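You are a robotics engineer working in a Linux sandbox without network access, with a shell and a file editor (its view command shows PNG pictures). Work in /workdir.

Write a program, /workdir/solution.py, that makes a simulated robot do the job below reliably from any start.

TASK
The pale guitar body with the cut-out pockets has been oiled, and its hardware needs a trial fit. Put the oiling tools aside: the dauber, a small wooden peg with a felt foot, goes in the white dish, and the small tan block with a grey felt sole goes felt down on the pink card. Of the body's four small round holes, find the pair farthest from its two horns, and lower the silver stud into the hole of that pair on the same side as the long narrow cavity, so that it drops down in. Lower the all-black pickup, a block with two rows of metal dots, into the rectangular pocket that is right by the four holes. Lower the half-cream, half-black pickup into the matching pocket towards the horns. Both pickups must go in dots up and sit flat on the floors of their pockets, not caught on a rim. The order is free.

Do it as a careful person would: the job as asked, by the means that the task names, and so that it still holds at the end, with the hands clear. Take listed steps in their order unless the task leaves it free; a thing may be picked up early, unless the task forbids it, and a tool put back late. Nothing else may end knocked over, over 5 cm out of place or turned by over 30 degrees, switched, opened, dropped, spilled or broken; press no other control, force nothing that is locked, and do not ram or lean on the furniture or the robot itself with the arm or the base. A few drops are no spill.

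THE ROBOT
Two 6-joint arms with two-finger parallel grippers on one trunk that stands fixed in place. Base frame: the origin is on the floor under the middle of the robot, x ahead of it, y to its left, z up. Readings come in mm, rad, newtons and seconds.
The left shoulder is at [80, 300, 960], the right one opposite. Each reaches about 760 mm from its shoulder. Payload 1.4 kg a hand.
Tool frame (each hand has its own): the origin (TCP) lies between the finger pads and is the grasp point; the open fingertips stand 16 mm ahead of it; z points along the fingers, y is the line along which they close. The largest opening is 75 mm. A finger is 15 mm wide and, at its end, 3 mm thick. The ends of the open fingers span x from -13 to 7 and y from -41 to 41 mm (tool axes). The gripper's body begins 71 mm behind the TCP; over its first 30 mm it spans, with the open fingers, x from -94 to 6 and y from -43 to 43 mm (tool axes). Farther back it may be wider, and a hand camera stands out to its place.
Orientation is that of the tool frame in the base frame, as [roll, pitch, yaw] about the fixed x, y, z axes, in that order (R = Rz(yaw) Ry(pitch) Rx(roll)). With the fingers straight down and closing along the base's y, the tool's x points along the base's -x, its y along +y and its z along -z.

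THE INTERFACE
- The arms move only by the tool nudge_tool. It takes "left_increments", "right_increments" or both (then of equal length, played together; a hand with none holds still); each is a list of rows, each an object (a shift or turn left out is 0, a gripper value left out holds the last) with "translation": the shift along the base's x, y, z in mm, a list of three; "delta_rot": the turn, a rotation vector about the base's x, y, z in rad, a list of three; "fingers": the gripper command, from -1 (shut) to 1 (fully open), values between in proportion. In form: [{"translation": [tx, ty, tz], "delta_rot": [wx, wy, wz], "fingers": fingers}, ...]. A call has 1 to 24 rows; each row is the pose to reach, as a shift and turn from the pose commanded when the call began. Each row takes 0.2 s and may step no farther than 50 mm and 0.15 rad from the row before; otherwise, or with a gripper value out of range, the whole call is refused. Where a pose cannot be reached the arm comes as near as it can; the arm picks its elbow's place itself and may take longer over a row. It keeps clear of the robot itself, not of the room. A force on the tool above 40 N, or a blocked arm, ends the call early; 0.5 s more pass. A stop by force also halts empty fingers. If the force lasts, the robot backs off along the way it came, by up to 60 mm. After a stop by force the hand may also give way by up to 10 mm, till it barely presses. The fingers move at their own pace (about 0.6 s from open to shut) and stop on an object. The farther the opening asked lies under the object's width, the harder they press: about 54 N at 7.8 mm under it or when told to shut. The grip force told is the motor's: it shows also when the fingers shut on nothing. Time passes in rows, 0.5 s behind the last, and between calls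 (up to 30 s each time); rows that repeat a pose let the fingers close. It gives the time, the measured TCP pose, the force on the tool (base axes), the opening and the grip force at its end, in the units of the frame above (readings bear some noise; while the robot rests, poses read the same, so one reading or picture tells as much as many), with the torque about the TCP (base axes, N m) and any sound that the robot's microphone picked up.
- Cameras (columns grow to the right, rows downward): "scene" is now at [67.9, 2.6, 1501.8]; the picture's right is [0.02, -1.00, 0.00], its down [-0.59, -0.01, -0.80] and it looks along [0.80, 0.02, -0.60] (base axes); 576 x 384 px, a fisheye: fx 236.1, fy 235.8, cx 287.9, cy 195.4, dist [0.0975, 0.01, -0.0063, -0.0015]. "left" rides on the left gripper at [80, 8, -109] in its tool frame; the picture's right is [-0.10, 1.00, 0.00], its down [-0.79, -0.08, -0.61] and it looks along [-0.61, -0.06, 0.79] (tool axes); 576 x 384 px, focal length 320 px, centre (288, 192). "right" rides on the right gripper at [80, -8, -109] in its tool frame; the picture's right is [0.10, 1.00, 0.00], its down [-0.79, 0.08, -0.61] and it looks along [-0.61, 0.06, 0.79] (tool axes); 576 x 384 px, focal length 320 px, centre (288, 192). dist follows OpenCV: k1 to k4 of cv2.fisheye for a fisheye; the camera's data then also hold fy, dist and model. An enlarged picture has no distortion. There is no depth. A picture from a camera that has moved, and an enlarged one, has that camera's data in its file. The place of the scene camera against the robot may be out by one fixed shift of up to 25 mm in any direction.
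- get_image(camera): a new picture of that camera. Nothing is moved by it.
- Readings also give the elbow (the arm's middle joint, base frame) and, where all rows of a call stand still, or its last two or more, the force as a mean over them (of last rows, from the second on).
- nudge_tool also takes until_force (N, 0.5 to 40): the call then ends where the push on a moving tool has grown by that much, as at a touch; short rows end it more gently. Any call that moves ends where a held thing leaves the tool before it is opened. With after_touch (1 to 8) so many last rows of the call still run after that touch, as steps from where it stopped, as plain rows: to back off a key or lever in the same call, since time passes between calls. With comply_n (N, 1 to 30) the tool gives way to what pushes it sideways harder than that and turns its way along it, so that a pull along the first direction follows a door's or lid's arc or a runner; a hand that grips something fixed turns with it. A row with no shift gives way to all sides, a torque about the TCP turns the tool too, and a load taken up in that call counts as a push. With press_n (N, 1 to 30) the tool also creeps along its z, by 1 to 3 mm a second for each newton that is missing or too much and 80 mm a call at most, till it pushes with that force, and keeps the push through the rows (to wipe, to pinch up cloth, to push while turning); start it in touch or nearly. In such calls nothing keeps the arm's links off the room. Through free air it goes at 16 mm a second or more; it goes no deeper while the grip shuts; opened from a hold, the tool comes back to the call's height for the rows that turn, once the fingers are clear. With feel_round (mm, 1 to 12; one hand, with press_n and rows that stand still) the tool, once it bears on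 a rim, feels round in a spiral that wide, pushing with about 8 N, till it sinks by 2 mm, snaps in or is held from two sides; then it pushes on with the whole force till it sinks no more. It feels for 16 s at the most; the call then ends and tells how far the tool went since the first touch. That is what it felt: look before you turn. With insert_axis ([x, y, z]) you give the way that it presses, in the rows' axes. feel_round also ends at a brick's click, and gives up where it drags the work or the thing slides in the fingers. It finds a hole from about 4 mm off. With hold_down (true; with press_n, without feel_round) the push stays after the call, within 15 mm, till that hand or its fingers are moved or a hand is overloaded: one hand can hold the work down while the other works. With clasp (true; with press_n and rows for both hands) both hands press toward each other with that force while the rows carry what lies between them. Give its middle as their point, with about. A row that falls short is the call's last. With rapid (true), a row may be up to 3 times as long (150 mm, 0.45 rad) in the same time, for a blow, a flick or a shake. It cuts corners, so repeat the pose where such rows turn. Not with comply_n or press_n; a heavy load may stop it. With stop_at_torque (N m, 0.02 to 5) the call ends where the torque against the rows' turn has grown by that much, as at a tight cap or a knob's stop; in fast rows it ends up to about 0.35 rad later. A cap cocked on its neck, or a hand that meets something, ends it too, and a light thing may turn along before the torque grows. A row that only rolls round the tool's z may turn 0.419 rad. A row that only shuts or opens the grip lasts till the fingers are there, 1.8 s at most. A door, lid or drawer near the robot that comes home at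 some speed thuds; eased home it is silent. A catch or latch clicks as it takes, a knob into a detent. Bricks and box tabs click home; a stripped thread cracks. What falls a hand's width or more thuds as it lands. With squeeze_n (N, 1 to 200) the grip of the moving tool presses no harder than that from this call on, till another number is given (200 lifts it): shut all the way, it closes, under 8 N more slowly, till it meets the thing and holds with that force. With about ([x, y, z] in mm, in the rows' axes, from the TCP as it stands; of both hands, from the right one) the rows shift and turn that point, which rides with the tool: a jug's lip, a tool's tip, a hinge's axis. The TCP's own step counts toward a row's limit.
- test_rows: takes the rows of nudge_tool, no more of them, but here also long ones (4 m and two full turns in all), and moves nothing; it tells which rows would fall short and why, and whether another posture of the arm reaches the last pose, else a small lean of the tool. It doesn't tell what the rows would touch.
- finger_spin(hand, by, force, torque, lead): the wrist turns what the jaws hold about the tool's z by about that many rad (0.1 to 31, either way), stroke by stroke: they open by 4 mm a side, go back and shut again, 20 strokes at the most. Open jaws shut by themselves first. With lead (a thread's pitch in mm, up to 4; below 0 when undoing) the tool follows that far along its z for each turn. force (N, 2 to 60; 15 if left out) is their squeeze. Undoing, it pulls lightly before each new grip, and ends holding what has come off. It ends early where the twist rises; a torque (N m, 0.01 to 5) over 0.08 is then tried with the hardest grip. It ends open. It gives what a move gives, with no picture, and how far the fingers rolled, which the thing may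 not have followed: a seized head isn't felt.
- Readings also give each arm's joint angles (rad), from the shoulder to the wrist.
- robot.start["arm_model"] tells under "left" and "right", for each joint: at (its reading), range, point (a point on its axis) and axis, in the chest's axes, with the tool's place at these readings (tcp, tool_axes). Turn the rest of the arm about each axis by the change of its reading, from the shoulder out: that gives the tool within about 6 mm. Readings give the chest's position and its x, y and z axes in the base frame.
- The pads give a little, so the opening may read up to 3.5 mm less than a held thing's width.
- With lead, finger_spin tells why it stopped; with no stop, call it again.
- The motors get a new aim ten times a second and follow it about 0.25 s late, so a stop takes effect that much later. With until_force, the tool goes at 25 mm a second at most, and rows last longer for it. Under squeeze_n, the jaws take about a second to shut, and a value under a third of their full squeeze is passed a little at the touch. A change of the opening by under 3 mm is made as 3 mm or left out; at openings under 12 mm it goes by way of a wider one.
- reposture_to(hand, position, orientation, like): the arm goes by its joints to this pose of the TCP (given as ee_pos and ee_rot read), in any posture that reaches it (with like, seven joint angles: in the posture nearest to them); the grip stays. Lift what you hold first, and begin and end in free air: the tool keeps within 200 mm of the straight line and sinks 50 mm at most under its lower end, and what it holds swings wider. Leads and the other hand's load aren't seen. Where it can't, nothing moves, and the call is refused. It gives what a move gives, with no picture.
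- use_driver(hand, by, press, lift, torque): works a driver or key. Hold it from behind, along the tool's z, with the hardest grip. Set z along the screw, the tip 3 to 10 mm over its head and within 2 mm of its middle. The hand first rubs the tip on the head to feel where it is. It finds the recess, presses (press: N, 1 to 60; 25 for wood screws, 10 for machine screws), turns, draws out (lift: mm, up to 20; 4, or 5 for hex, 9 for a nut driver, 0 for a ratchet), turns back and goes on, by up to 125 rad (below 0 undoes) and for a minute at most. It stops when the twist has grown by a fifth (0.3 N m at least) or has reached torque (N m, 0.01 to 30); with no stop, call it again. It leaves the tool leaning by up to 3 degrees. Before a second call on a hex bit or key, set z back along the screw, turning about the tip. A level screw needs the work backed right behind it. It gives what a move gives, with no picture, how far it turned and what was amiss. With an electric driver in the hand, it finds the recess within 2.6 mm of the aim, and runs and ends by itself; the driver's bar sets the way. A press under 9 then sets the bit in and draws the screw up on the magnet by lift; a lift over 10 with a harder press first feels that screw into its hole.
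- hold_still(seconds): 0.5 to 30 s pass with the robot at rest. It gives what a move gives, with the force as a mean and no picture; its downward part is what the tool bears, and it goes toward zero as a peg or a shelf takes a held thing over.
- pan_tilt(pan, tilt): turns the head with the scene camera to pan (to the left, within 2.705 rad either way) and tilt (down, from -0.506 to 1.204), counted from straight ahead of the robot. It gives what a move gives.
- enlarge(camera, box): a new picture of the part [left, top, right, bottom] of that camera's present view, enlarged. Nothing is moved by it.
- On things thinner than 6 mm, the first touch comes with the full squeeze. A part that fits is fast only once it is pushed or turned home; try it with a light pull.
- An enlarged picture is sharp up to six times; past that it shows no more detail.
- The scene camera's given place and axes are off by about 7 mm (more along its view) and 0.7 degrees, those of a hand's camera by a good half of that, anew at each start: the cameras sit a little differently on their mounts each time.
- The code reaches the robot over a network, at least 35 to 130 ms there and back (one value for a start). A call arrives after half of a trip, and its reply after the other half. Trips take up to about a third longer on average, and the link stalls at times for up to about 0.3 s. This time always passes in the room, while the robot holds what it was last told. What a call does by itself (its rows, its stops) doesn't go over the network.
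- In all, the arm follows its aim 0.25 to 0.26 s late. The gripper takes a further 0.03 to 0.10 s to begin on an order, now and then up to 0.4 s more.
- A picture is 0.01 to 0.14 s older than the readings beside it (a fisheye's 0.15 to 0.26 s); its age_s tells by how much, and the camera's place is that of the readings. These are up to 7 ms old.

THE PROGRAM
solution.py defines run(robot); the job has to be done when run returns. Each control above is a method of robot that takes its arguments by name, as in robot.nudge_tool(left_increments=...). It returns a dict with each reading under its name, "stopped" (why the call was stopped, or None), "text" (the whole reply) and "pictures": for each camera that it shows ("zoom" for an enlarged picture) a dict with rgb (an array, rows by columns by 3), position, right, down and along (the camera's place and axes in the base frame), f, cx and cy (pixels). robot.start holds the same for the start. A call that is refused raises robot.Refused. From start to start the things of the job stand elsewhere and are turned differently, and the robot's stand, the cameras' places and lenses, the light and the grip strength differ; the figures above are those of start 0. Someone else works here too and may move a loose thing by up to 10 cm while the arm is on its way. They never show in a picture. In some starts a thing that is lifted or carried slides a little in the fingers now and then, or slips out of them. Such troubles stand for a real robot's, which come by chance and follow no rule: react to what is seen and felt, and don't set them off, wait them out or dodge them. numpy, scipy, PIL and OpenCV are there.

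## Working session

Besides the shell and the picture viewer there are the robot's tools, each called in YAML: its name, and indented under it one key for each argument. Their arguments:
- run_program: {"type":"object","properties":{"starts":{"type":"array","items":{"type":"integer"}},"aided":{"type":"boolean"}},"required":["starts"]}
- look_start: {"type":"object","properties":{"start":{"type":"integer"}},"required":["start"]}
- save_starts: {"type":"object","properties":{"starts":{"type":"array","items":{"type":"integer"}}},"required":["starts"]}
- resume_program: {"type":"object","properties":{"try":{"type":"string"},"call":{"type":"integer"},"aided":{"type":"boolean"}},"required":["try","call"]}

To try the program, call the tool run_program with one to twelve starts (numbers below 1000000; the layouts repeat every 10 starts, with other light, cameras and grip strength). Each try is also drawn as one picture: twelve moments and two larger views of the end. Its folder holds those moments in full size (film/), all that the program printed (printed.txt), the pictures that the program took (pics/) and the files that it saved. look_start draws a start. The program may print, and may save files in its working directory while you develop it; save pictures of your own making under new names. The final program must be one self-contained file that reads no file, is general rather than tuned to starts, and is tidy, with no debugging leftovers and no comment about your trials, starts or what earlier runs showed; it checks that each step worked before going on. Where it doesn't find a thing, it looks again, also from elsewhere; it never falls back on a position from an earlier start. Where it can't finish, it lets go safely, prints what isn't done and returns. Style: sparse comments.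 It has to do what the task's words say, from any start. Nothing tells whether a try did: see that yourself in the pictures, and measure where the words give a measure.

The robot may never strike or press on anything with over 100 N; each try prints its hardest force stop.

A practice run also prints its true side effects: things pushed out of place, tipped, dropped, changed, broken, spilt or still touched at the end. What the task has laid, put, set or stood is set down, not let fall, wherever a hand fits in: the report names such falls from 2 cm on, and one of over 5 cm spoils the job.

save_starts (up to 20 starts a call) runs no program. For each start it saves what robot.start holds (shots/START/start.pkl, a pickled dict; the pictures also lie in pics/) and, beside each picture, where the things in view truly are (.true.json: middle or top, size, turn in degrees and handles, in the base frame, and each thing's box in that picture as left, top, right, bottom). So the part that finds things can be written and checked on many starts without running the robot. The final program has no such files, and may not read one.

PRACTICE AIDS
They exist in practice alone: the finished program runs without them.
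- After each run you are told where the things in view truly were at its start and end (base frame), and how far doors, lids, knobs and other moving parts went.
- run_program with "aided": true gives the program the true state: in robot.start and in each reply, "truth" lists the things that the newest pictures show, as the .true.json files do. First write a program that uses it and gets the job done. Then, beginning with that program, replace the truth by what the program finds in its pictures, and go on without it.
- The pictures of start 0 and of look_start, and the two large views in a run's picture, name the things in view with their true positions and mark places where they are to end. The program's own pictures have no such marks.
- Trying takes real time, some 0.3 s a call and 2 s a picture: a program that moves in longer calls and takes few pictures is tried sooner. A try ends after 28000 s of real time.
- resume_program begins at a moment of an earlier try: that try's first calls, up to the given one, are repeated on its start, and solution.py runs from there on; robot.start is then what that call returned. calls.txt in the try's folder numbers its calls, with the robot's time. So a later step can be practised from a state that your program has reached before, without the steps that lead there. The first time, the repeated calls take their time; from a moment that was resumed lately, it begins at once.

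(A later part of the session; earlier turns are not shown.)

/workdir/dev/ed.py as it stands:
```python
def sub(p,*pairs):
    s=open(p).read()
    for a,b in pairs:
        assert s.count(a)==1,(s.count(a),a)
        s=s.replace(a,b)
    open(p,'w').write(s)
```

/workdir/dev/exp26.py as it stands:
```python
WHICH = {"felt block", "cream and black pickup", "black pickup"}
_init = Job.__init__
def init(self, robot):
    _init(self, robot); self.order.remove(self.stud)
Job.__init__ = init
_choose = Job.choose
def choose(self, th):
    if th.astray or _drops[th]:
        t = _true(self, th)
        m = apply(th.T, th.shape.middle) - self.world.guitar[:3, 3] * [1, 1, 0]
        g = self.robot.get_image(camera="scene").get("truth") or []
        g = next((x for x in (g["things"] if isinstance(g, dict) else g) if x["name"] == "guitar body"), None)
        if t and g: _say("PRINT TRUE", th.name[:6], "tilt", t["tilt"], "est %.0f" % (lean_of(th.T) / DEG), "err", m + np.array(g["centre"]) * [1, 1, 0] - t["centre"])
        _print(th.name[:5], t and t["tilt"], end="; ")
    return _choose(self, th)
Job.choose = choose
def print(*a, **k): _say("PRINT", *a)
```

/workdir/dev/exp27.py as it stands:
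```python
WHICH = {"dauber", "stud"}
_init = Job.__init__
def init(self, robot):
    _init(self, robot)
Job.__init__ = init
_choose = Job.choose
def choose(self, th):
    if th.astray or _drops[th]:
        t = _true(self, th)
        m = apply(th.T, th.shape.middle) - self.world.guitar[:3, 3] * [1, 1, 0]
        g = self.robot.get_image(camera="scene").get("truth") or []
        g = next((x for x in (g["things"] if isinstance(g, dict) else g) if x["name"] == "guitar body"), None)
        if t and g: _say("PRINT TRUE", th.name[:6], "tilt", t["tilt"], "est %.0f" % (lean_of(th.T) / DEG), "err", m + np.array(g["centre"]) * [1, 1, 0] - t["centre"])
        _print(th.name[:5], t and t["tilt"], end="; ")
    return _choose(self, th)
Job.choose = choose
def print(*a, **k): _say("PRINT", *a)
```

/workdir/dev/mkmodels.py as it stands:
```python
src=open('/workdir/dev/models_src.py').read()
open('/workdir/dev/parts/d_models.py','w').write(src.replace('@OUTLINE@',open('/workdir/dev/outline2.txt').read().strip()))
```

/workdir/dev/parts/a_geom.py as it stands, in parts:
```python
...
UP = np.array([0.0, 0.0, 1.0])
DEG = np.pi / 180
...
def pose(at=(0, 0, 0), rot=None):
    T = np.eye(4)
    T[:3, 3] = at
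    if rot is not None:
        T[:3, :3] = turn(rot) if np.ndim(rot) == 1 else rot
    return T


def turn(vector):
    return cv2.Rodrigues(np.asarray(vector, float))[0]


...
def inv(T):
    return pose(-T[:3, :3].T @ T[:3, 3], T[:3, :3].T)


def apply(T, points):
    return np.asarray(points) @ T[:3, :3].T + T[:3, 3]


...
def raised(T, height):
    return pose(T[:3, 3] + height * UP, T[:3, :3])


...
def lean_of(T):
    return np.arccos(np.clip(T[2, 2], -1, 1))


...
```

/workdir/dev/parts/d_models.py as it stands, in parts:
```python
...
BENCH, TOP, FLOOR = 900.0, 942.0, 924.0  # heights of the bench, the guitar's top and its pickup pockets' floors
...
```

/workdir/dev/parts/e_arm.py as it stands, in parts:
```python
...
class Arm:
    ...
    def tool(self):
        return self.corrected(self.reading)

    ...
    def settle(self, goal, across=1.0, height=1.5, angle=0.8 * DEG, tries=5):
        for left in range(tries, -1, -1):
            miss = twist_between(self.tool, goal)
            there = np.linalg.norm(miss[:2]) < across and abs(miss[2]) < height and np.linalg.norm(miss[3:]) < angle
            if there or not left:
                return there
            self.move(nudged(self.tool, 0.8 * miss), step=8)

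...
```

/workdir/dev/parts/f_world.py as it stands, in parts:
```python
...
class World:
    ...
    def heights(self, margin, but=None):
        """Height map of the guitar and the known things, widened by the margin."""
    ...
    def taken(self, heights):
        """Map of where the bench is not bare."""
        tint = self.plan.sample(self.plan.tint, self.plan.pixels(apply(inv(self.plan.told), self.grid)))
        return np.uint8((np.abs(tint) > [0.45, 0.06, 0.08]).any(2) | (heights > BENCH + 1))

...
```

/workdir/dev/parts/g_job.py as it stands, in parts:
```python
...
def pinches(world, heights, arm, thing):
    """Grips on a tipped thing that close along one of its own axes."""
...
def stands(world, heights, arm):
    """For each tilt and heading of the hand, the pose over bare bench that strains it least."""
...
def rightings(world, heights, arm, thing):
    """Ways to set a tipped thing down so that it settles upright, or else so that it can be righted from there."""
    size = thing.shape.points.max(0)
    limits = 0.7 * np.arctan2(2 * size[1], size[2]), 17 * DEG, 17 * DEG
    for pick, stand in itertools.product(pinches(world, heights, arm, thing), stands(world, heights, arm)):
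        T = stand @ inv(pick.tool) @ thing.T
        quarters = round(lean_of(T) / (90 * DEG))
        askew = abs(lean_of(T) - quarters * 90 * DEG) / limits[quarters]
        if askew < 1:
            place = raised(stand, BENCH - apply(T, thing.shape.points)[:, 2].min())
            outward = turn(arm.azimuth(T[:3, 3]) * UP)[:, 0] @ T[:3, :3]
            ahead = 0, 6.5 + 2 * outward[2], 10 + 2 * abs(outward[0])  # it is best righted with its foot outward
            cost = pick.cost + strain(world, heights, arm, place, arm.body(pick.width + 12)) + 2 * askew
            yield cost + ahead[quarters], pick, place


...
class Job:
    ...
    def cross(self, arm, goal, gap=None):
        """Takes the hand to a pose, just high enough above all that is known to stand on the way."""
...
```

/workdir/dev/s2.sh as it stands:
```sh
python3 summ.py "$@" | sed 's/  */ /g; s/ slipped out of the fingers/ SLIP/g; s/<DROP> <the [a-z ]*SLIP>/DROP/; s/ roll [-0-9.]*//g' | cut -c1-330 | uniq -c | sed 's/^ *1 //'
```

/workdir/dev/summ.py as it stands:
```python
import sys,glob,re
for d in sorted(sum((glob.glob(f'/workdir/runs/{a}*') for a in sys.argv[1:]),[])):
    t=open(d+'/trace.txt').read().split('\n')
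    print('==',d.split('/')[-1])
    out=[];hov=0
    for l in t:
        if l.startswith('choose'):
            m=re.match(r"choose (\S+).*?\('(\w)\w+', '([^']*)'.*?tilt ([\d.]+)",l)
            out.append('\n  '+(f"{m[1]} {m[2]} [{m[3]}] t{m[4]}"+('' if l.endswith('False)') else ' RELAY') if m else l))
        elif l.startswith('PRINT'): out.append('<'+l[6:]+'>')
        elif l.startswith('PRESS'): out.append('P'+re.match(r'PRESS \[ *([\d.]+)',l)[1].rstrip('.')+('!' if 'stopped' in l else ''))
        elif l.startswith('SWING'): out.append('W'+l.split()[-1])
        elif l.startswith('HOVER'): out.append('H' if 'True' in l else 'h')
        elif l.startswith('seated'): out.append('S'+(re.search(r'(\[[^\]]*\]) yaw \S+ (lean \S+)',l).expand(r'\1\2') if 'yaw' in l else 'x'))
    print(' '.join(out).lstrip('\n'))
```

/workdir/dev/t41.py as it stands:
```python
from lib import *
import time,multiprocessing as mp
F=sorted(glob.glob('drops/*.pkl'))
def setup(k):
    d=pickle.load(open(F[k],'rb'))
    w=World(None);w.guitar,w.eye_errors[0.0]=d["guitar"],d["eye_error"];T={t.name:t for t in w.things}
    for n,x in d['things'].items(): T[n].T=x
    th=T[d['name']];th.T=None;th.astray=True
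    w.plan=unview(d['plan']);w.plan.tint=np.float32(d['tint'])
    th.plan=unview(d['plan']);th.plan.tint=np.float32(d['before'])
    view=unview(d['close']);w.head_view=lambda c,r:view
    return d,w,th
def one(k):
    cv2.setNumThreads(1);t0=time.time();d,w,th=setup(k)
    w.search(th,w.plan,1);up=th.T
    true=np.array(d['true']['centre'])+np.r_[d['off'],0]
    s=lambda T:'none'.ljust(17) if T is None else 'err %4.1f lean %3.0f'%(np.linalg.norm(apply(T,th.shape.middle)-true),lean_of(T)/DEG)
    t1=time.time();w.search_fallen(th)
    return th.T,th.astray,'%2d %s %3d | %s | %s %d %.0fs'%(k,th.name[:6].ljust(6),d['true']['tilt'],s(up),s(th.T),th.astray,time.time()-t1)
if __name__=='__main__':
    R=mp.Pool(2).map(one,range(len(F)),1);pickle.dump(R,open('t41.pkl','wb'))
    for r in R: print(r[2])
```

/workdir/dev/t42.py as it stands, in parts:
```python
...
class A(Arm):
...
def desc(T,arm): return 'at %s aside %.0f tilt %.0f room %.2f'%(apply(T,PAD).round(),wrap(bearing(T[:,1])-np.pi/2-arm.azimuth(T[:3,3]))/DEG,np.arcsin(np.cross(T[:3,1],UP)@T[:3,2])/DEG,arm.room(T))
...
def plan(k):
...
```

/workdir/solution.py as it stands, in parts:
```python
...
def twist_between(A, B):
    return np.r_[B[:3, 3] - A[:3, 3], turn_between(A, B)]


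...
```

```bash
cd /workdir/dev; cat > t46.py <<'E'
from t42 import *
d,w,th=setup(26)
for t in w.things: print(t.name, None if t.T is None else t.T[:3,3].round())
print(w.guitar[:3,3])
H=w.heights(2,but=th)
a=A('right')
for s in stands(w,H,a): print(desc(s,a))
im=w.plan.rgb[...,::-1].copy()
tk=cv2.resize(w.taken(H)*255,None,fx=2,fy=2,interpolation=0)
cv2.imwrite('v.png',np.vstack([im[:600],np.dstack([tk]*3)]))
E
python3 t46.py
```

```text
dauber None
felt block [532. 122. 942.]
cream and black pickup [ 456. -288.  900.]
black pickup [614. 223. 900.]
stud [ 546. -269.  900.]
white dish [ 491. -413.  900.]
pink card [488. 432. 900.]
[567.84 -75.8  942.  ]
at [ 536. -332.  935.] aside 0 tilt 15 room 0.41
at [ 536. -332.  935.] aside 0 tilt 20 room 0.62
at [ 536. -332.  935.] aside -65 tilt 20 room 0.35
at [ 536. -332.  935.] aside 65 tilt 20 room 0.35
at [ 584. -356.  935.] aside 0 tilt 25 room 0.38
at [ 536. -332.  935.] aside -65 tilt 25 room 0.45
at [ 536. -332.  935.] aside 65 tilt 25 room 0.45
at [ 584. -356.  935.] aside 0 tilt 30 room 0.61
at [ 536. -332.  935.] aside -66 tilt 30 room 0.53
at [ 536. -332.  935.] aside 66 tilt 30 room 0.53
at [ 608. -380.  935.] aside 0 tilt 35 room 0.59
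at [ 536. -332.  935.] aside -66 tilt 35 room 0.61
at [ 536. -332.  935.] aside 66 tilt 35 room 0.61
at [ 608. -356.  935.] aside 0 tilt 40 room 0.80
at [ 560. -332.  935.] aside 66 tilt 40 room 0.47
at [ 608. -356.  935.] aside 0 tilt 45 room 0.95
at [ 584. -356.  935.] aside 66 tilt 45 room 0.29
at [ 608. -380.  935.] aside 0 tilt 50 room 1.08
at [ 584. -356.  935.] aside 66 tilt 50 room 0.39
at [ 608. -356.  935.] aside 0 tilt 55 room 1.22
at [ 584. -356.  935.] aside 66 tilt 55 room 0.42
at [ 608. -356.  935.] aside 0 tilt 60 room 1.12
at [ 584. -356.  935.] aside 66 tilt 60 room 0.33
```

View /workdir/dev/v.png

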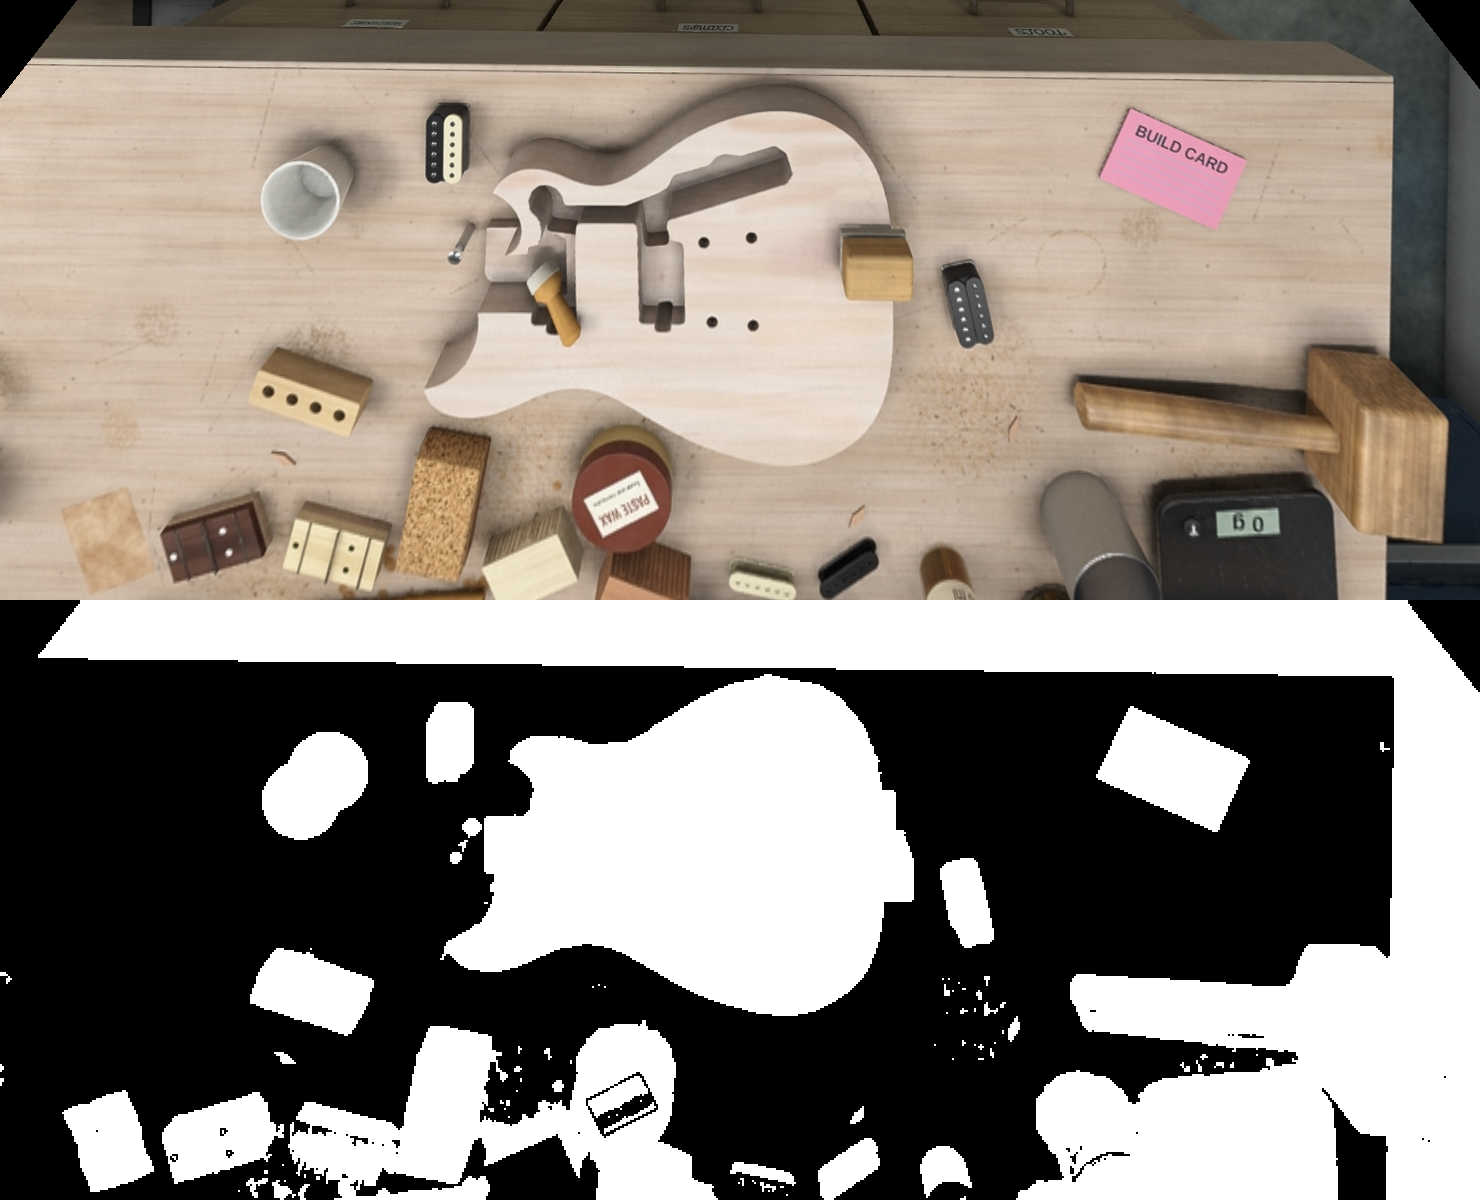

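```bash
cd /workdir/dev; cat > t45.py <<'E'
from t42 import *
def go(name):
  cv2.setNumThreads(1)
  d,w,th=setup(26)
  a=A('left');out=[]
  th=[t for t in w.things if t.name==name][0]
  for t in w.things:
      if t.name in ('dauber','stud','black pickup','felt block'): t.T=None
  for yaw in range(0,360,45):
    lean=96 if name=='dauber' else 86
    T=pose((490,280,0),turn(yaw*DEG*UP)@turn([0,lean*DEG,0]));T[:2,3]-=(T[:3,:3]@th.shape.middle)[:2]
    th.T=raised(T,BENCH-apply(T,th.shape.points)[:,2].min())
    H=w.heights(2,but=th)
    P=list(pinches(w,H,a,th))
    tl=[np.arcsin(np.cross(p.tool[:3,1],UP)@p.tool[:3,2])/DEG for p in P]
    o=list(rightings(w,H,a,th))
    c,p,pl=min(o,key=lambda x:x[0],default=(np.inf,0,0))
    s='%s head yaw %3d n %3d tilts %s '%(name,yaw,len(P),(round(min(tl)),round(max(tl))) if tl else '')
    if c<np.inf:
        T=pl@inv(p.tool)@th.T
        s+='cost %.1f w%.0f pick %s -> %s lean %.0f'%(c,p.width,desc(p.tool,p.arm),desc(pl,p.arm),lean_of(T)/DEG)
    out.append(s)
  return '\n'.join(out)
for r in mp.Pool(2).map(go,('dauber','stud')): print(r)
E
timeout 500 python3 t45.py
```

```text
dauber head yaw   0 n  84 tilts (0, 55) cost 6.7 w26 pick at [477. 280. 916.] aside 3 tilt 5 room 0.64 -> at [440. 268. 916.] aside -90 tilt 10 room 0.46 lean 91
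dauber head yaw  45 n  95 tilts (-5, 55) cost 5.4 w64 pick at [490. 280. 918.] aside -43 tilt 10 room 0.55 -> at [440. 268. 919.] aside 90 tilt 10 room 0.46 lean 90
dauber head yaw  90 n 245 tilts (-45, 55) cost 1.2 w26 pick at [490. 267. 916.] aside 94 tilt -40 room 0.65 -> at [440. 268. 920.] aside 0 tilt 50 room 0.57 lean 6
dauber head yaw 135 n  94 tilts (-5, 55) cost 1.3 w26 pick at [499. 271. 919.] aside -42 tilt 55 room 0.63 -> at [440. 292. 918.] aside -89 tilt -40 room 0.69 lean 1
dauber head yaw 180 n 114 tilts (-40, 55) cost 1.3 w26 pick at [503. 280. 919.] aside 3 tilt 55 room 0.71 -> at [440. 292. 918.] aside -89 tilt -40 room 0.69 lean 1
dauber head yaw 225 n  94 tilts (-5, 55) cost 1.3 w26 pick at [499. 289. 919.] aside 47 tilt 55 room 0.56 -> at [440. 292. 918.] aside -89 tilt -40 room 0.69 lean 1
dauber head yaw 270 n 251 tilts (-45, 55) cost 3.1 w26 pick at [490. 293. 916.] aside -89 tilt -30 room 0.44 -> at [440. 268. 921.] aside 0 tilt 55 room 0.47 lean 11
dauber head yaw 315 n  94 tilts (0, 55) cost 5.4 w64 pick at [490. 280. 918.] aside 48 tilt 10 room 0.53 -> at [440. 268. 919.] aside -90 tilt 10 room 0.46 lean 90
stud head yaw   0 n   9 tilts (0, 25) cost 8.4 w13 pick at [506. 280. 913.] aside 3 tilt 10 room 0.59 -> at [440. 268. 912.] aside -90 tilt 5 room 0.50 lean 91
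stud head yaw  45 n  10 tilts (0, 25) cost 8.1 w13 pick at [501. 291. 913.] aside 46 tilt 5 room 0.50 -> at [440. 268. 912.] aside -90 tilt 0 room 0.54 lean 91
stud head yaw  90 n  54 tilts (-40, 25) cost 1.5 w13 pick at [490. 296. 913.] aside 90 tilt -25 room 0.67 -> at [464. 268. 935.] aside 0 tilt 60 room 0.50 lean 1
stud head yaw 135 n  10 tilts (0, 25) cost 6.4 w13 pick at [479. 291. 913.] aside -44 tilt 0 room 0.56 -> at [440. 268. 912.] aside 0 tilt 5 room 0.91 lean 91
stud head yaw 180 n  10 tilts (0, 25) cost 6.6 w13 pick at [474. 280. 913.] aside 3 tilt 5 room 0.68 -> at [440. 292. 916.] aside 0 tilt 0 room 0.77 lean 81
stud head yaw 225 n  11 tilts (0, 25) cost 6.3 w13 pick at [479. 269. 913.] aside 49 tilt 0 room 0.57 -> at [440. 268. 912.] aside 0 tilt 5 room 0.91 lean 91
stud head yaw 270 n  50 tilts (-40, 25) cost 3.2 w13 pick at [490. 264. 913.] aside -85 tilt -15 room 0.57 -> at [464. 268. 936.] aside 0 tilt 60 room 0.50 lean 11
stud head yaw 315 n   9 tilts (0, 25) cost 8.1 w13 pick at [501. 269. 913.] aside -41 tilt 5 room 0.47 -> at [440. 268. 912.] aside -90 tilt 0 room 0.54 lean 91
```

```bash
cd /workdir/dev; python3 - <<'E'
from ed import sub
sub('parts/g_job.py',("""            ahead = 0, 6.5 + 2 * outward[2], 10 + 2 * abs(outward[0])  # it is best righted with its foot outward
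""","""            headfirst = outward[2] if thing.period else abs(outward[2])  # blocks rise best foot outward, pegs sideways
            ahead = 0, 6.5 + 2 * headfirst, 10 + 2 * abs(outward[0])
"""))
E
awk 'length>120' parts/*.py; timeout 500 python3 t45.py; python3 mkmodels.py; cat parts/*.py tracer.py drop.py exp27.py > ../solution.py
```

```text
dauber head yaw   0 n  84 tilts (0, 55) cost 6.8 w26 pick at [463. 280. 918.] aside 3 tilt 5 room 0.74 -> at [440. 268. 916.] aside -90 tilt 10 room 0.46 lean 91
dauber head yaw  45 n  95 tilts (-5, 55) cost 6.8 w26 pick at [471. 261. 918.] aside 51 tilt 0 room 0.62 -> at [440. 268. 916.] aside -90 tilt 5 room 0.50 lean 91
dauber head yaw  90 n 245 tilts (-45, 55) cost 1.2 w26 pick at [490. 267. 916.] aside 94 tilt -40 room 0.65 -> at [440. 268. 920.] aside 0 tilt 50 room 0.57 lean 6
dauber head yaw 135 n  94 tilts (-5, 55) cost 1.3 w26 pick at [499. 271. 919.] aside -42 tilt 55 room 0.63 -> at [440. 292. 918.] aside -89 tilt -40 room 0.69 lean 1
dauber head yaw 180 n 114 tilts (-40, 55) cost 1.3 w26 pick at [503. 280. 919.] aside 3 tilt 55 room 0.71 -> at [440. 292. 918.] aside -89 tilt -40 room 0.69 lean 1
dauber head yaw 225 n  94 tilts (-5, 55) cost 1.3 w26 pick at [499. 289. 919.] aside 47 tilt 55 room 0.56 -> at [440. 292. 918.] aside -89 tilt -40 room 0.69 lean 1
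dauber head yaw 270 n 251 tilts (-45, 55) cost 3.1 w26 pick at [490. 293. 916.] aside -89 tilt -30 room 0.44 -> at [440. 268. 921.] aside 0 tilt 55 room 0.47 lean 11
dauber head yaw 315 n  94 tilts (0, 55) cost 6.8 w26 pick at [471. 299. 918.] aside -45 tilt 0 room 0.61 -> at [440. 268. 916.] aside -90 tilt 5 room 0.50 lean 91
stud head yaw   0 n   9 tilts (0, 25) cost 8.8 w6 pick at [500. 280. 912.] aside 3 tilt 5 room 0.45 -> at [440. 268. 913.] aside -90 tilt 0 room 0.54 lean 91
stud head yaw  45 n  10 tilts (0, 25) cost 8.5 w13 pick at [501. 291. 913.] aside 46 tilt 5 room 0.50 -> at [440. 268. 912.] aside -90 tilt 0 room 0.54 lean 91
stud head yaw  90 n  54 tilts (-40, 25) cost 1.5 w13 pick at [490. 296. 913.] aside 90 tilt -25 room 0.67 -> at [464. 268. 935.] aside 0 tilt 60 room 0.50 lean 1
stud head yaw 135 n  10 tilts (0, 25) cost 8.6 w13 pick at [479. 291. 913.] aside -44 tilt 0 room 0.56 -> at [440. 268. 912.] aside -90 tilt 5 room 0.50 lean 91
stud head yaw 180 n  10 tilts (0, 25) cost 8.7 w13 pick at [474. 280. 913.] aside 3 tilt 5 room 0.68 -> at [440. 268. 916.] aside -90 tilt 0 room 0.54 lean 81
stud head yaw 225 n  11 tilts (0, 25) cost 8.5 w13 pick at [479. 269. 913.] aside 49 tilt 0 room 0.57 -> at [440. 268. 912.] aside -90 tilt 5 room 0.50 lean 91
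stud head yaw 270 n  50 tilts (-40, 25) cost 3.2 w13 pick at [490. 264. 913.] aside -85 tilt -15 room 0.57 -> at [464. 268. 936.] aside 0 tilt 60 room 0.50 lean 11
stud head yaw 315 n   9 tilts (0, 25) cost 8.5 w13 pick at [501. 269. 913.] aside -41 tilt 5 room 0.47 -> at [440. 268. 912.] aside -90 tilt 0 room 0.54 lean 91
```

run_program:
  starts: [202]
  aided: true

```text
start 202: the program ran to its end; ended at 624 s after 607 calls; force stops 1, the hardest at 40 N; side effects: none; picture: runs/061_start202/film.png
truly, at the start (base frame, mm): bridge stud middle [550.0, -250.0, 918.0], turned -90.0 degrees; lower tailpiece hole top [522.0, 28.0, 916.0], turned -15.0 degrees; felt oil dauber middle [564.0, -163.0, 943.0], turned -90.0 degrees; felt waxing block middle [530.0, 140.0, 958.0], turned -90.0 degrees; black pickup middle [474.0, 311.0, 910.0], turned -49.0 degrees; bridge pickup pocket top [563.0, -55.0, 924.0], turned -90.0 degrees; cream striped pickup middle [460.0, -270.0, 910.0], turned -90.0 degrees; neck pickup pocket top [564.0, -153.0, 924.0], turned -90.0 degrees; tool drawer middle [600.0, 370.0, 740.0], slid to 0.0 (shut 0.0, open 360.0); hardware drawer middle [600.0, -410.0, 740.0], slid to 0.0 (shut 0.0, open 360.0); guitar body middle [569.0, -56.0, 921.0], turned -90.0 degrees; drilled stud holder middle [705.0, -400.0, 911.0], turned -108.0 degrees; clamp drawer middle [600.0, -20.0, 740.0], slid to 0.0 (shut 0.0, open 360.0)
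truly, at the end (base frame, mm): bridge stud middle [550.0, -58.0, 949.0], turned -14.0 degrees; lower tailpiece hole top [522.0, 28.0, 916.0], turned -15.0 degrees; felt oil dauber middle [539.0, -419.0, 936.0], turned -121.0 degrees; white oil dish middle [538.0, -420.0, 918.0], turned -34.0 degrees; felt waxing block middle [543.0, 435.0, 918.0], turned -59.0 degrees; build card middle [542.0, 436.0, 901.0], turned -59.0 degrees; black pickup middle [564.0, -55.0, 934.0], turned -87.0 degrees; bridge pickup pocket top [563.0, -56.0, 924.0], turned -90.0 degrees; cream striped pickup middle [566.0, -154.0, 934.0], turned -88.0 degrees; neck pickup pocket top [564.0, -153.0, 924.0], turned -90.0 degrees; wooden mallet middle [712.0, 505.0, 930.0], turned 88.0 degrees
truly, parts that move: tool drawer slides from 0 (shut) to 360 (open) mm: 0 at the start, 0 to 0 on the way, 0 at the end; hardware drawer slides from 0 (shut) to 360 (open) mm: 0 at the start, 0 to 0 on the way, 0 at the end; clamp drawer slides from 0 (shut) to 360 (open) mm: 0 at the start, 0 to 0 on the way, 0 at the end; maple board middle fret slides from 0 (shut) to 2 (open) mm: 0 at the start, 0 to 0 on the way, 0 at the end; rosewood board middle fret slides from 0 (shut) to 2 (open) mm: 0 at the start, 0 to 0 on the way, 0 at the end; bench scale tare button slides from 0 (shut) to 2 (open) mm: -0 at the start, -0 to -0 on the way, -0 at the end
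daube 58; daube 0; stud 86; stud 86;
```

```bash
cd /workdir/dev; bash s2.sh 061; tail -40 ../runs/061_start202/trace.txt | cut -c1-220
```

```text
== 061_start202
 dauber r [0.0 0.0] t30.0 DROP <FALLEN dauber [ 1.4 -110.2 -19.6] yaw 109.5 lean 62.9 True > 
 dauber r [0.3 0.0] t27.1 <the right arm was stopped: stopped in row 2 (right hand): the force on the tool passed its limit at 40 N (the readings are from after the stop); the commanded pose is now the measured one> <FALLEN dauber [ 8.4 -104.6 -31. ] yaw 3.4 lean 0.0 False > 
 dauber r [0.3 0.3] t32.5 
 felt l [0.0 0.0] t30.0 
 cream r [0.0 0.0] t30.0 H S[ -6.5 -97.4 -16.2]lean 0.7 
 black l [0.5 0.7] t52.5 H S[ -4.2 1.5 -17.9]lean 0.7 
 stud r [0.1 0.1] t40.0 DROP <FALLEN stud [-19. -19.6 6.2] yaw 179.7 lean 88.0 True > 
 stud r [4.3 0.0] t45.0 <the fingers do not get round the stud> 
 stud r [3.6 0.0] t45.0 <the stud is not where it was> <FALLEN stud False True > <the stud is not to be seen> <FALLEN stud False True > <the stud is not to be seen> <FALLEN stud False True > <Not in place: stud>
inspect stud #260 share 0.48 hits 62 moved(cam) [-2.   4.3  5.5] [-0. -0. -0.] [-73.4 -27.    0. ] yaw -0.3 lean 0.0
inspect stud #261 share 0.41 hits 46 moved(cam) [5.8 4.4 5.3] [0. 0. 0.] [ -15.4 -172.7  -42. ] yaw -0.3 lean 0.0
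inspect stud #262 share 0.29 hits 29 moved(cam) [-6.2 -0.4 -0.1] [-0. -0. -0.] [263.  -91.4 -42. ] yaw -0.3 lean 0.0
    send r 7 t 599.8 miss [1.4 0.8 0.2] gap 74.9 F [-4.8, -2.4, -4.4] room 0.33 [-199.4 -138.2  130.1] head 29.4 tilt 16.3 roll -1.3  
  guitar True #263 share 0.99 hits 606 moved(cam) [ 2.  -0.2 -0.1] [-0.   0.2  0. ] tool [-198.7 -138.9  130.4] head 29.2 tilt 16.3 roll -1.5
inspect stud #264 share 0.44 hits 58 moved(cam) [-1.8  3.   4.2] [0. 0. 0.] [ -86.6 -116.     0. ] yaw -0.3 lean 0.0
    send r 4 t 603.0 miss [-0.6 -1.6  1.3] gap 74.9 F [0.5, 0.2, -2.2] room 0.24 [-207.2 -143.   181.7] head 29.2 tilt 25.3 roll -3.8  
    send r 19 t 607.4 miss [-1.3 -2.5 -0.7] gap 74.9 F [3.2, -2.2, 2.7] room 0.93 [-277.8 -498.8  157.1] head -45.0 tilt 34.6 roll -3.4  
PRINT the stud is not to be seen
survey #265 share 1.00 hits 1313 moved(cam) [-0.2 -0.   0. ] [ 0. -0. -0.] [595.6 -60.4 942. ] 
inspect dauber #266 share 0.94 hits 101 moved(cam) [-0.  0. -0.] [-0.  0. -0.] [ -34.6 -362.4  -38.5] yaw -24.6 lean 0.0
inspect felt block #267 share 0.90 hits 152 moved(cam) [-0.2 -0.   0. ] [-0.   0.   0.1] [-17.9 493.6 -40. ] yaw 120.1 lean 0.0
inspect cream and black pickup #268 share 0.95 hits 259 moved(cam) [ 0.2  0.2 -0.1] [-0.   0.3  0.3] [ -6.7 -97.  -16.2] yaw 0.6 lean 0.7
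inspect black pickup #269 share 0.78 hits 249 moved(cam) [ 0.  0. -0.] [-0.   0.1  0.1] [ -4.6   2.3 -17.9] yaw 1.9 lean 0.7
inspect stud #270 share 0.25 hits 10 moved(cam) [-1.7  6.5 -6.2] [ 0.  0. -0.] [-55.9  86.1 -26. ] yaw -0.0 lean 0.0
inspect stud #271 share 0.47 hits 27 moved(cam) [-0.  0. -0.] [ 0.  0. -0.] [-190.9  682.6  -42. ] yaw -0.3 lean 0.0
inspect stud #272 share 0.32 hits 20 moved(cam) [ 1.2  2.  -1.8] [-0. -0.  0.] [319.7 398.8 -42. ] yaw -0.3 lean 0.0
inspect stud #273 share 0.48 hits 28 moved(cam) [-1.3 -1.   0.9] [-0. -0.  0.] [225.6 643.5 -42. ] yaw -0.3 lean 0.0
inspect stud #274 share 0.38 hits 25 moved(cam) [-2.  -2.5  2.3] [ 0.  0. -0.] [288.6 466.3 -42. ] yaw -0.3 lean 0.0
inspect stud #275 share 0.46 hits 26 moved(cam) [-0.  -0.1  0.1] [-0.  0. -0.] [ -24.6 -140.8  -31. ] yaw -0.3 lean 0.0
inspect stud #276 share 0.35 hits 21 moved(cam) [ 0.2 -0.1  0.1] [-0. -0.  0.] [-198.  669.  -42.] yaw -0.3 lean 0.0
PRINT FALLEN stud False True 
inspect white dish #277 share 0.90 hits 177 moved(cam) [-0.1 -0.   0. ] [-0. -0.  0.] [ -36.  -362.7  -42.1] yaw -0.3 lean 0.0
inspect pink card #278 share 1.00 hits 224 moved(cam) [-0.3 -0.1  0.1] [ 0. -0. -0.] [-19.7 494.4 -41.9] yaw 120.2 lean 0.0
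survey #279 share 1.00 hits 1324 moved(cam) [-0.  -0.1  0.1] [ 0. -0. -0.] [595.7 -60.4 942. ] 
inspect stud #280 share 0.25 hits 10 moved(cam) [-4.6  5.9 -5.7] [ 0.  0. -0.] [-56.2  86.4 -26. ] yaw 0.0 lean 0.0
inspect stud #281 share 0.83 hits 5 moved(cam) [ 0.8 -2.3  2.2] [-0. -0.  0.] [-76.8 205.6 -42. ] yaw -0.3 lean 0.0
inspect stud #282 share 0.48 hits 32 moved(cam) [ 0.3  2.6 -2.5] [ 0.  0. -0.] [274.  467.5 -42. ] yaw -0.3 lean 0.0
inspect stud #283 share 0.50 hits 26 moved(cam) [-0.5  0.2 -0.2] [-0. -0.  0.] [ -25.2 -140.6  -31. ] yaw -0.3 lean 0.0
inspect stud #284 share 0.44 hits 29 moved(cam) [-5.7 -8.6  8.1] [-0.  0. -0.] [290.1 465.2 -42. ] yaw -0.3 lean 0.0
inspect stud #285 share 0.46 hits 32 moved(cam) [ 0.9  0.1 -0.1] [ 0.  0. -0.] [-191.2  685.2  -42. ] yaw -0.3 lean 0.0
inspect stud #286 share 0.45 hits 31 moved(cam) [-0.6  0.5 -0.5] [-0.  0. -0.] [310.6  31.2 -42. ] yaw -0.3 lean 0.0
survey #287 share 1.00 hits 1310 moved(cam) [ 0.2  0.  -0.1] [-0.  0.  0.] [595.6 -60.5 942. ] 
inspect stud #288 share 0.23 hits 9 moved(cam) [ 1.2  6.4 -6.1] [ 0.  0. -0.] [-55.8  85.9 -26. ] yaw 0.0 lean 0.0
inspect stud #289 share 0.41 hits 37 moved(cam) [ 0.3  0.2 -0.2] [ 0. -0.  0.] [-39.1  17.9  -0. ] yaw -0.3 lean 0.0
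inspect stud #290 share 0.50 hits 44 moved(cam) [-3.3 -6.1  5.7] [ 0.  0. -0.] [-16.3  19.3   0. ] yaw -0.3 lean 0.0
inspect stud #291 share 0.42 hits 22 moved(cam) [ 0.4  0.2 -0.2] [-0.  0. -0.] [206.3 629.6 -42. ] yaw -0.3 lean 0.0
inspect stud #292 share 0.48 hits 32 moved(cam) [-3.2 -5.3  5. ] [-0.  0. -0.] [320.6 157.7 -42. ] yaw -0.3 lean 0.0
inspect stud #293 share 0.38 hits 20 moved(cam) [-5.6 -2.6  2.4] [-0.  0. -0.] [206.2 629.5 -42. ] yaw -0.3 lean 0.0
PRINT Not in place: stud
```

View /workdir/runs/061_start202/film.png

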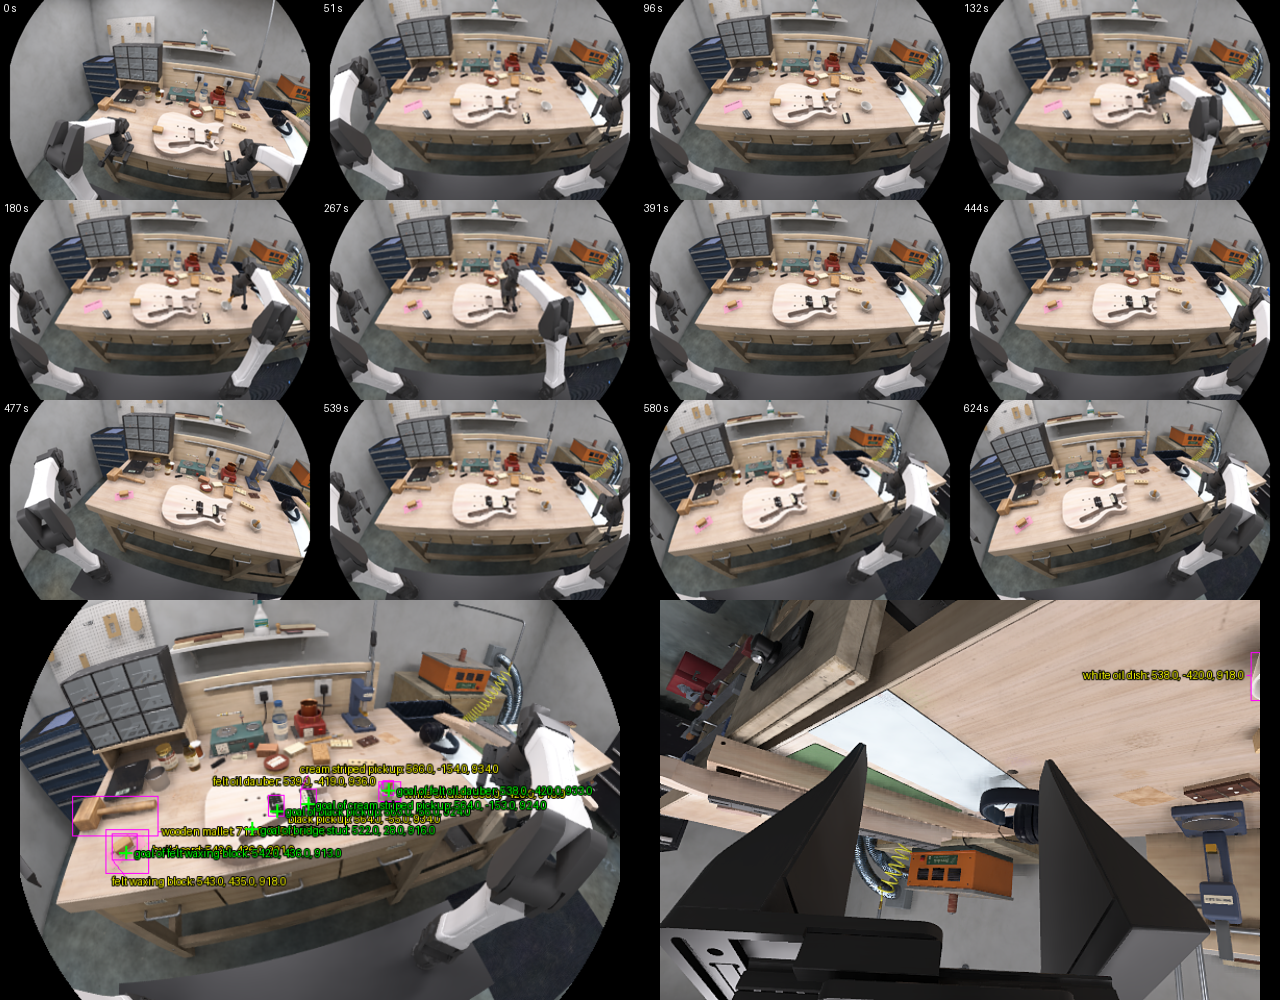

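```bash
cd /workdir/dev; n=$(grep -n "was stopped" ../runs/061_start202/trace.txt | head -1 | cut -d: -f1); sed -n "$((n-24)),$((n+3))p" ../runs/061_start202/trace.txt | cut -c1-200; n=$(grep -n "do not get round" ../runs/061_start202/trace.txt | head -1 | cut -d: -f1); sed -n "$((n-26)),$((n+3))p" ../runs/061_start202/trace.txt | cut -c1-200
```

```text
    send r 24 t 95.2 miss [-2.3  0.2  1.9] gap 0.0 F [4.2, -2.1, 4.4] room 0.92 [-277.1 -502.6  159.7] head -44.8 tilt 34.4 roll -2.9  
survey #20 share 1.00 hits 1287 moved(cam) [-0. -0.  0.] [ 0. -0. -0.] [595.5 -60.1 942. ] 
PRINT FALLEN dauber [   1.4 -110.2  -19.6] yaw 109.5 lean 62.9 True 
inspect felt block #21 share 0.97 hits 211 moved(cam) [ 0. -0.  0.] [0. 0. 0.] [-35.5 197.5  -0. ] yaw 89.2 lean 0.0
inspect cream and black pickup #22 share 0.97 hits 297 moved(cam) [ 0. -0.  0.] [ 0. -0. -0.] [-111.7 -212.3  -42. ] yaw -0.5 lean 0.0
inspect black pickup #23 share 0.88 hits 268 moved(cam) [ 0. -0. -0.] [ 0. -0. -0.] [-90.3 369.4 -42. ] yaw 40.7 lean 0.0
inspect stud #24 share 0.88 hits 69 moved(cam) [ 0. -0.  0.] [-0.  0. -0.] [ -21.6 -193.4  -42. ] yaw -0.2 lean 0.0
inspect white dish #25 share 0.92 hits 213 moved(cam) [ 0.1 -0.   0. ] [-0. -0.  0.] [ -35.7 -363.   -42. ] yaw -0.2 lean 0.0
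inspect pink card #26 share 1.00 hits 269 moved(cam) [ 0. -0. -0.] [-0.  0.  0.] [-20.3 493.9 -42. ] yaw 120.3 lean 0.0
choose dauber ('right', '0.3 0.0', '[  25.  -101.2    7.2] head -72.4 tilt 27.1 roll 27.1', None, False)
    send r 24 t 117.7 miss [1.8 2.3 2.7] gap 74.9 F [6.3, -0.1, 3.6] room 0.49 [ -17.8 -250.9  101.1] head -62.2 tilt 28.9 roll 25.8  
    send r 8 t 119.8 miss [-1.   1.7 -0.6] gap 74.9 F [-8.0, -1.2, -3.6] room 0.29 [  12.2 -104.3   80.2] head -72.1 tilt 27.6 roll 27.6  
    send r 4 t 121.2 miss [ 1.5 -1.4 -1.3] gap 74.9 F [8.2, 1.6, 2.7] room 0.41 [  11.5 -104.5   60.9] head -72.3 tilt 27.1 roll 27.1  
  guitar True #27 share 0.95 hits 211 moved(cam) [2.6 3.7 1.7] [0.2 1.  0.6] tool [   8.8 -101.2   59.5] head -72.4 tilt 26.0 roll 26.0
  thing dauber #28 share 0.92 hits 352 moved(cam) [-1.3 -0.2 -3.3] [-0.4  3.1  1.6] [  -1.6 -109.   -18. ] yaw 110.2 lean 59.5 True 
    send r 4 t 123.3 miss [-1.1 -0.7 -0.3] gap 74.9 F [11.1, 2.0, 2.9] room 0.50 [  11.7 -102.7   37.4] head -71.7 tilt 29.4 roll 29.4  
    send r 4 t 124.7 miss [-0.4  0.1  2.6] gap 74.9 F [3.9, 1.5, 1.4] room 0.50 [  13.3 -103.1   35.8] head -71.7 tilt 30.3 roll 30.3  
    send r 4 t 126.0 miss [1.1 0.3 1.8] gap 74.9 F [4.1, 0.8, 1.2] room 0.50 [  15.1 -103.1   34.7] head -71.8 tilt 30.8 roll 30.8  
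  thing dauber #29 share 0.90 hits 321 moved(cam) [0.6 0.8 0.7] [-0.1  0.   0.2] [  -0.9 -109.5  -17.8] yaw 110.1 lean 59.3 True 
    send r 4 t 127.6 miss [-0.9  0.4 12.3] gap 74.9 F [-6.1, -1.2, 3.4] room 0.50 [  19.1 -101.2   26.7] head -71.7 tilt 31.8 roll 31.8  
  thing dauber #30 share 0.94 hits 331 moved(cam) [ 0.1 -2.1  0.6] [-0.1  0.   0.3] [  -0.6 -108.8  -18.7] yaw 109.8 lean 59.2 True 
    send r 4 t 129.2 miss [-1.7 -0.5 13.2] gap 74.9 F [-2.8, -1.6, 8.8] room 0.49 [  19.1 -100.9   26.3] head -72.1 tilt 31.7 roll 31.7  
    send r 4 t 130.6 miss [-1.8 -0.4 11.3] gap 74.9 F [-3.0, -2.1, 12.5] room 0.49 [  19.  -100.6   24.2] head -72.1 tilt 31.6 roll 31.6  
    send r 4 t 131.5 miss [-2.3 -0.7 -5.5] gap 74.9 F [2.0, 0.5, 0.8] room 0.49 [  18.3 -100.4    7.1] head -72.4 tilt 30.2 roll 30.2 stopped in row 2 (right hand): the force on the tool passed its li
take the right arm was stopped: stopped in row 2 (right hand): the force on the tool passed its limit at 40 N (the readings are from after the stop); the commanded pose is now the measured one
PRINT the right arm was stopped: stopped in row 2 (right hand): the force on the tool passed its limit at 40 N (the readings are from after the stop); the commanded pose is now the measured one
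    send r 4 t 132.9 miss [ 1.7 -1.8 -0.7] gap 74.9 F [0.4, 1.0, -3.0] room 0.49 [   5.1 -105.    56.4] head -72.5 tilt 29.8 roll 29.8  
    send r 24 t 138.3 miss [-3.3  0.4  2.4] gap 74.9 F [6.4, -3.8, 5.4] room 0.84 [-178.7 -450.2  134.3] head -47.7 tilt 32.4 roll 9.7  
inspect stud #148 share 0.47 hits 27 moved(cam) [-0.5 -0.1  0.1] [-0. -0.  0.] [224.7 643.  -42. ] yaw -0.2 lean 0.0
inspect stud #149 share 0.31 hits 20 moved(cam) [-0.2 -0.7  0.6] [-0. -0.  0.] [314.3 396.9 -42. ] yaw -0.2 lean 0.0
inspect stud #150 share 0.40 hits 25 moved(cam) [-3.5 -6.2  5.9] [-0. -0.  0.] [327.4 401.9 -42. ] yaw -0.2 lean 0.0
inspect stud #151 share 0.44 hits 32 moved(cam) [-0.   1.5 -1.4] [-0.  0. -0.] [309.7  30.9 -42. ] yaw -0.2 lean 0.0
PRINT FALLEN stud [-19.  -19.6   6.2] yaw 179.7 lean 88.0 True 
inspect white dish #152 share 0.92 hits 181 moved(cam) [ 0. -0.  0.] [-0. -0.  0.] [ -35.8 -363.1  -42.1] yaw -0.2 lean 0.0
inspect pink card #153 share 1.00 hits 224 moved(cam) [ 0.  0. -0.] [-0. -0. -0.] [-20.1 494.1 -41.9] yaw 120.3 lean 0.0
choose stud ('right', '4.3 0.0', '[-19.  -14.8  18.5] head -90.1 tilt 45.0 roll -0.0', None, False)
    send r 24 t 409.4 miss [-23.1 -33.9   6.2] gap 27.0 F [-1.5, 0.8, -1.0] room -0.05 [ -85.7 -336.1  116.8] head -65.5 tilt 24.1 roll 23.9  ['right hand out of reach, approached as far as the arm ca
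    send r 18 t 413.6 miss [ 0.6  1.8 -7.4] gap 27.0 F [10.6, -1.7, 2.8] room 0.32 [-41.1 -72.5  72.5] head -88.2 tilt 40.1 roll 6.6  
  guitar True #154 share 0.99 hits 360 moved(cam) [-0.2 -0.3 -0.9] [ 0.4 -0.1 -0.1] tool [-41.1 -72.2  72. ] head -88.3 tilt 39.7 roll 6.7
  thing stud #155 share 0.89 hits 206 moved(cam) [-0.3  0.5 -2. ] [ 2.3 -0.3 -2.3] [-19.6 -20.1   8.1] yaw -177.8 lean 86.2 True 
    send r 7 t 416.1 miss [ 3. -1.  5.] gap 27.0 F [-4.0, -1.2, 0.2] room 0.25 [-20.6 -35.8  53.3] head -88.0 tilt 46.5 roll 4.4  
    send r 4 t 417.4 miss [-0.7 -0.9  2.1] gap 27.0 F [1.1, -1.5, 1.1] room 0.22 [-20.1 -28.3  46.9] head -87.6 tilt 47.6 roll 2.4  
    send r 4 t 418.8 miss [-1.6  0.7 -6.2] gap 27.0 F [-7.6, -0.4, -0.3] room 0.24 [-20.9 -25.2  37.3] head -87.3 tilt 47.6 roll 1.5  
  thing stud #156 share 0.96 hits 240 moved(cam) [ 0.1 -0.3  2. ] [ 0.3  0.3 -0.1] [-19.4 -19.6   6.8] yaw -177.8 lean 85.8 True 
    send r 4 t 420.4 miss [ 2.6 -4.5 11. ] gap 27.0 F [-7.7, -1.9, 1.2] room 0.21 [-16.8 -21.6  34.2] head -88.1 tilt 47.5 roll 1.2  
  thing stud #157 share 0.96 hits 240 moved(cam) [-0.3 -0.3  0.1] [-0.   0.1  0. ] [-19.5 -19.5   6.8] yaw -177.8 lean 85.8 True 
    send r 4 t 422.0 miss [ 3.1 -4.7 10.6] gap 27.0 F [0.9, -3.0, 7.3] room 0.20 [-16.1 -21.2  32.8] head -88.3 tilt 47.2 roll 1.0  
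    send r 4 t 423.6 miss [ 2.3 -4.  10.3] gap 27.0 F [-3.7, -5.0, 8.5] room 0.21 [-16.6 -20.4  32.3] head -88.0 tilt 47.4 roll 0.9  
    send r 4 t 424.9 miss [ 2.2 -3.7 10.4] gap 27.0 F [3.7, -6.9, 14.0] room 0.21 [-16.9 -19.9  32.2] head -88.0 tilt 47.2 roll 1.4  
    send r 4 t 426.3 miss [ 2.7 -3.4  9.4] gap 27.0 F [3.8, -8.0, 16.3] room 0.21 [-16.4 -19.5  31.2] head -88.1 tilt 47.2 roll 1.0  
    send r 4 t 427.7 miss [ 2.3 -3.2  8.9] gap 27.0 F [-3.6, -8.2, 16.5] room 0.21 [-16.7 -19.3  30.6] head -88.0 tilt 47.3 roll 0.7  
    send r 4 t 429.1 miss [ 2.3 -2.9  9.1] gap 27.0 F [1.7, -9.0, 20.7] room 0.21 [-16.8 -18.9  30.5] head -87.9 tilt 47.2 roll 1.0  
    send r 4 t 430.5 miss [ 2.3 -2.4  8.1] gap 27.0 F [-5.8, -11.4, 20.4] room 0.21 [-16.8 -18.3  29.6] head -88.0 tilt 47.3 roll 0.5  
    send r 4 t 431.9 miss [ 2.5 -2.2  7.6] gap 27.0 F [-2.6, -12.1, 24.9] room 0.20 [-16.6 -18.   28.9] head -87.9 tilt 47.2 roll 0.3  
take the fingers do not get round the stud
PRINT the fingers do not get round the stud
    send r 4 t 433.2 miss [-10.5  19.4 -38.9] gap 26.6 F [2.7, -2.3, 10.6] room 0.29 [-27.4 -18.4  40.2] head -84.7 tilt 50.0 roll 6.8  
    send r 24 t 438.6 miss [-13.7   9.7 -46.7] gap 27.0 F [-0.4, 0.4, -1.5] room 0.70 [-117.  -351.5   60.6] head -60.5 tilt 18.7 roll 18.6  
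```

```bash
cd /workdir/dev; python3 - <<'E'
from ed import sub
sub('parts/e_arm.py',("""        for left in range(tries, -1, -1):
            miss = twist_between(self.tool, goal)
""","""        before = np.inf
        for left in range(tries, -1, -1):
            miss = twist_between(self.tool, goal)
"""),("""            if there or not left:
                return there
""","""            blocked, before = -miss[2] > max(0.75 * before, 7), abs(miss[2])
            if there or blocked or not left:
                return there
"""))
E
python3 mkmodels.py; cat parts/*.py tracer.py drop.py exp26.py > ../solution.py
```

```text
(no output)
```

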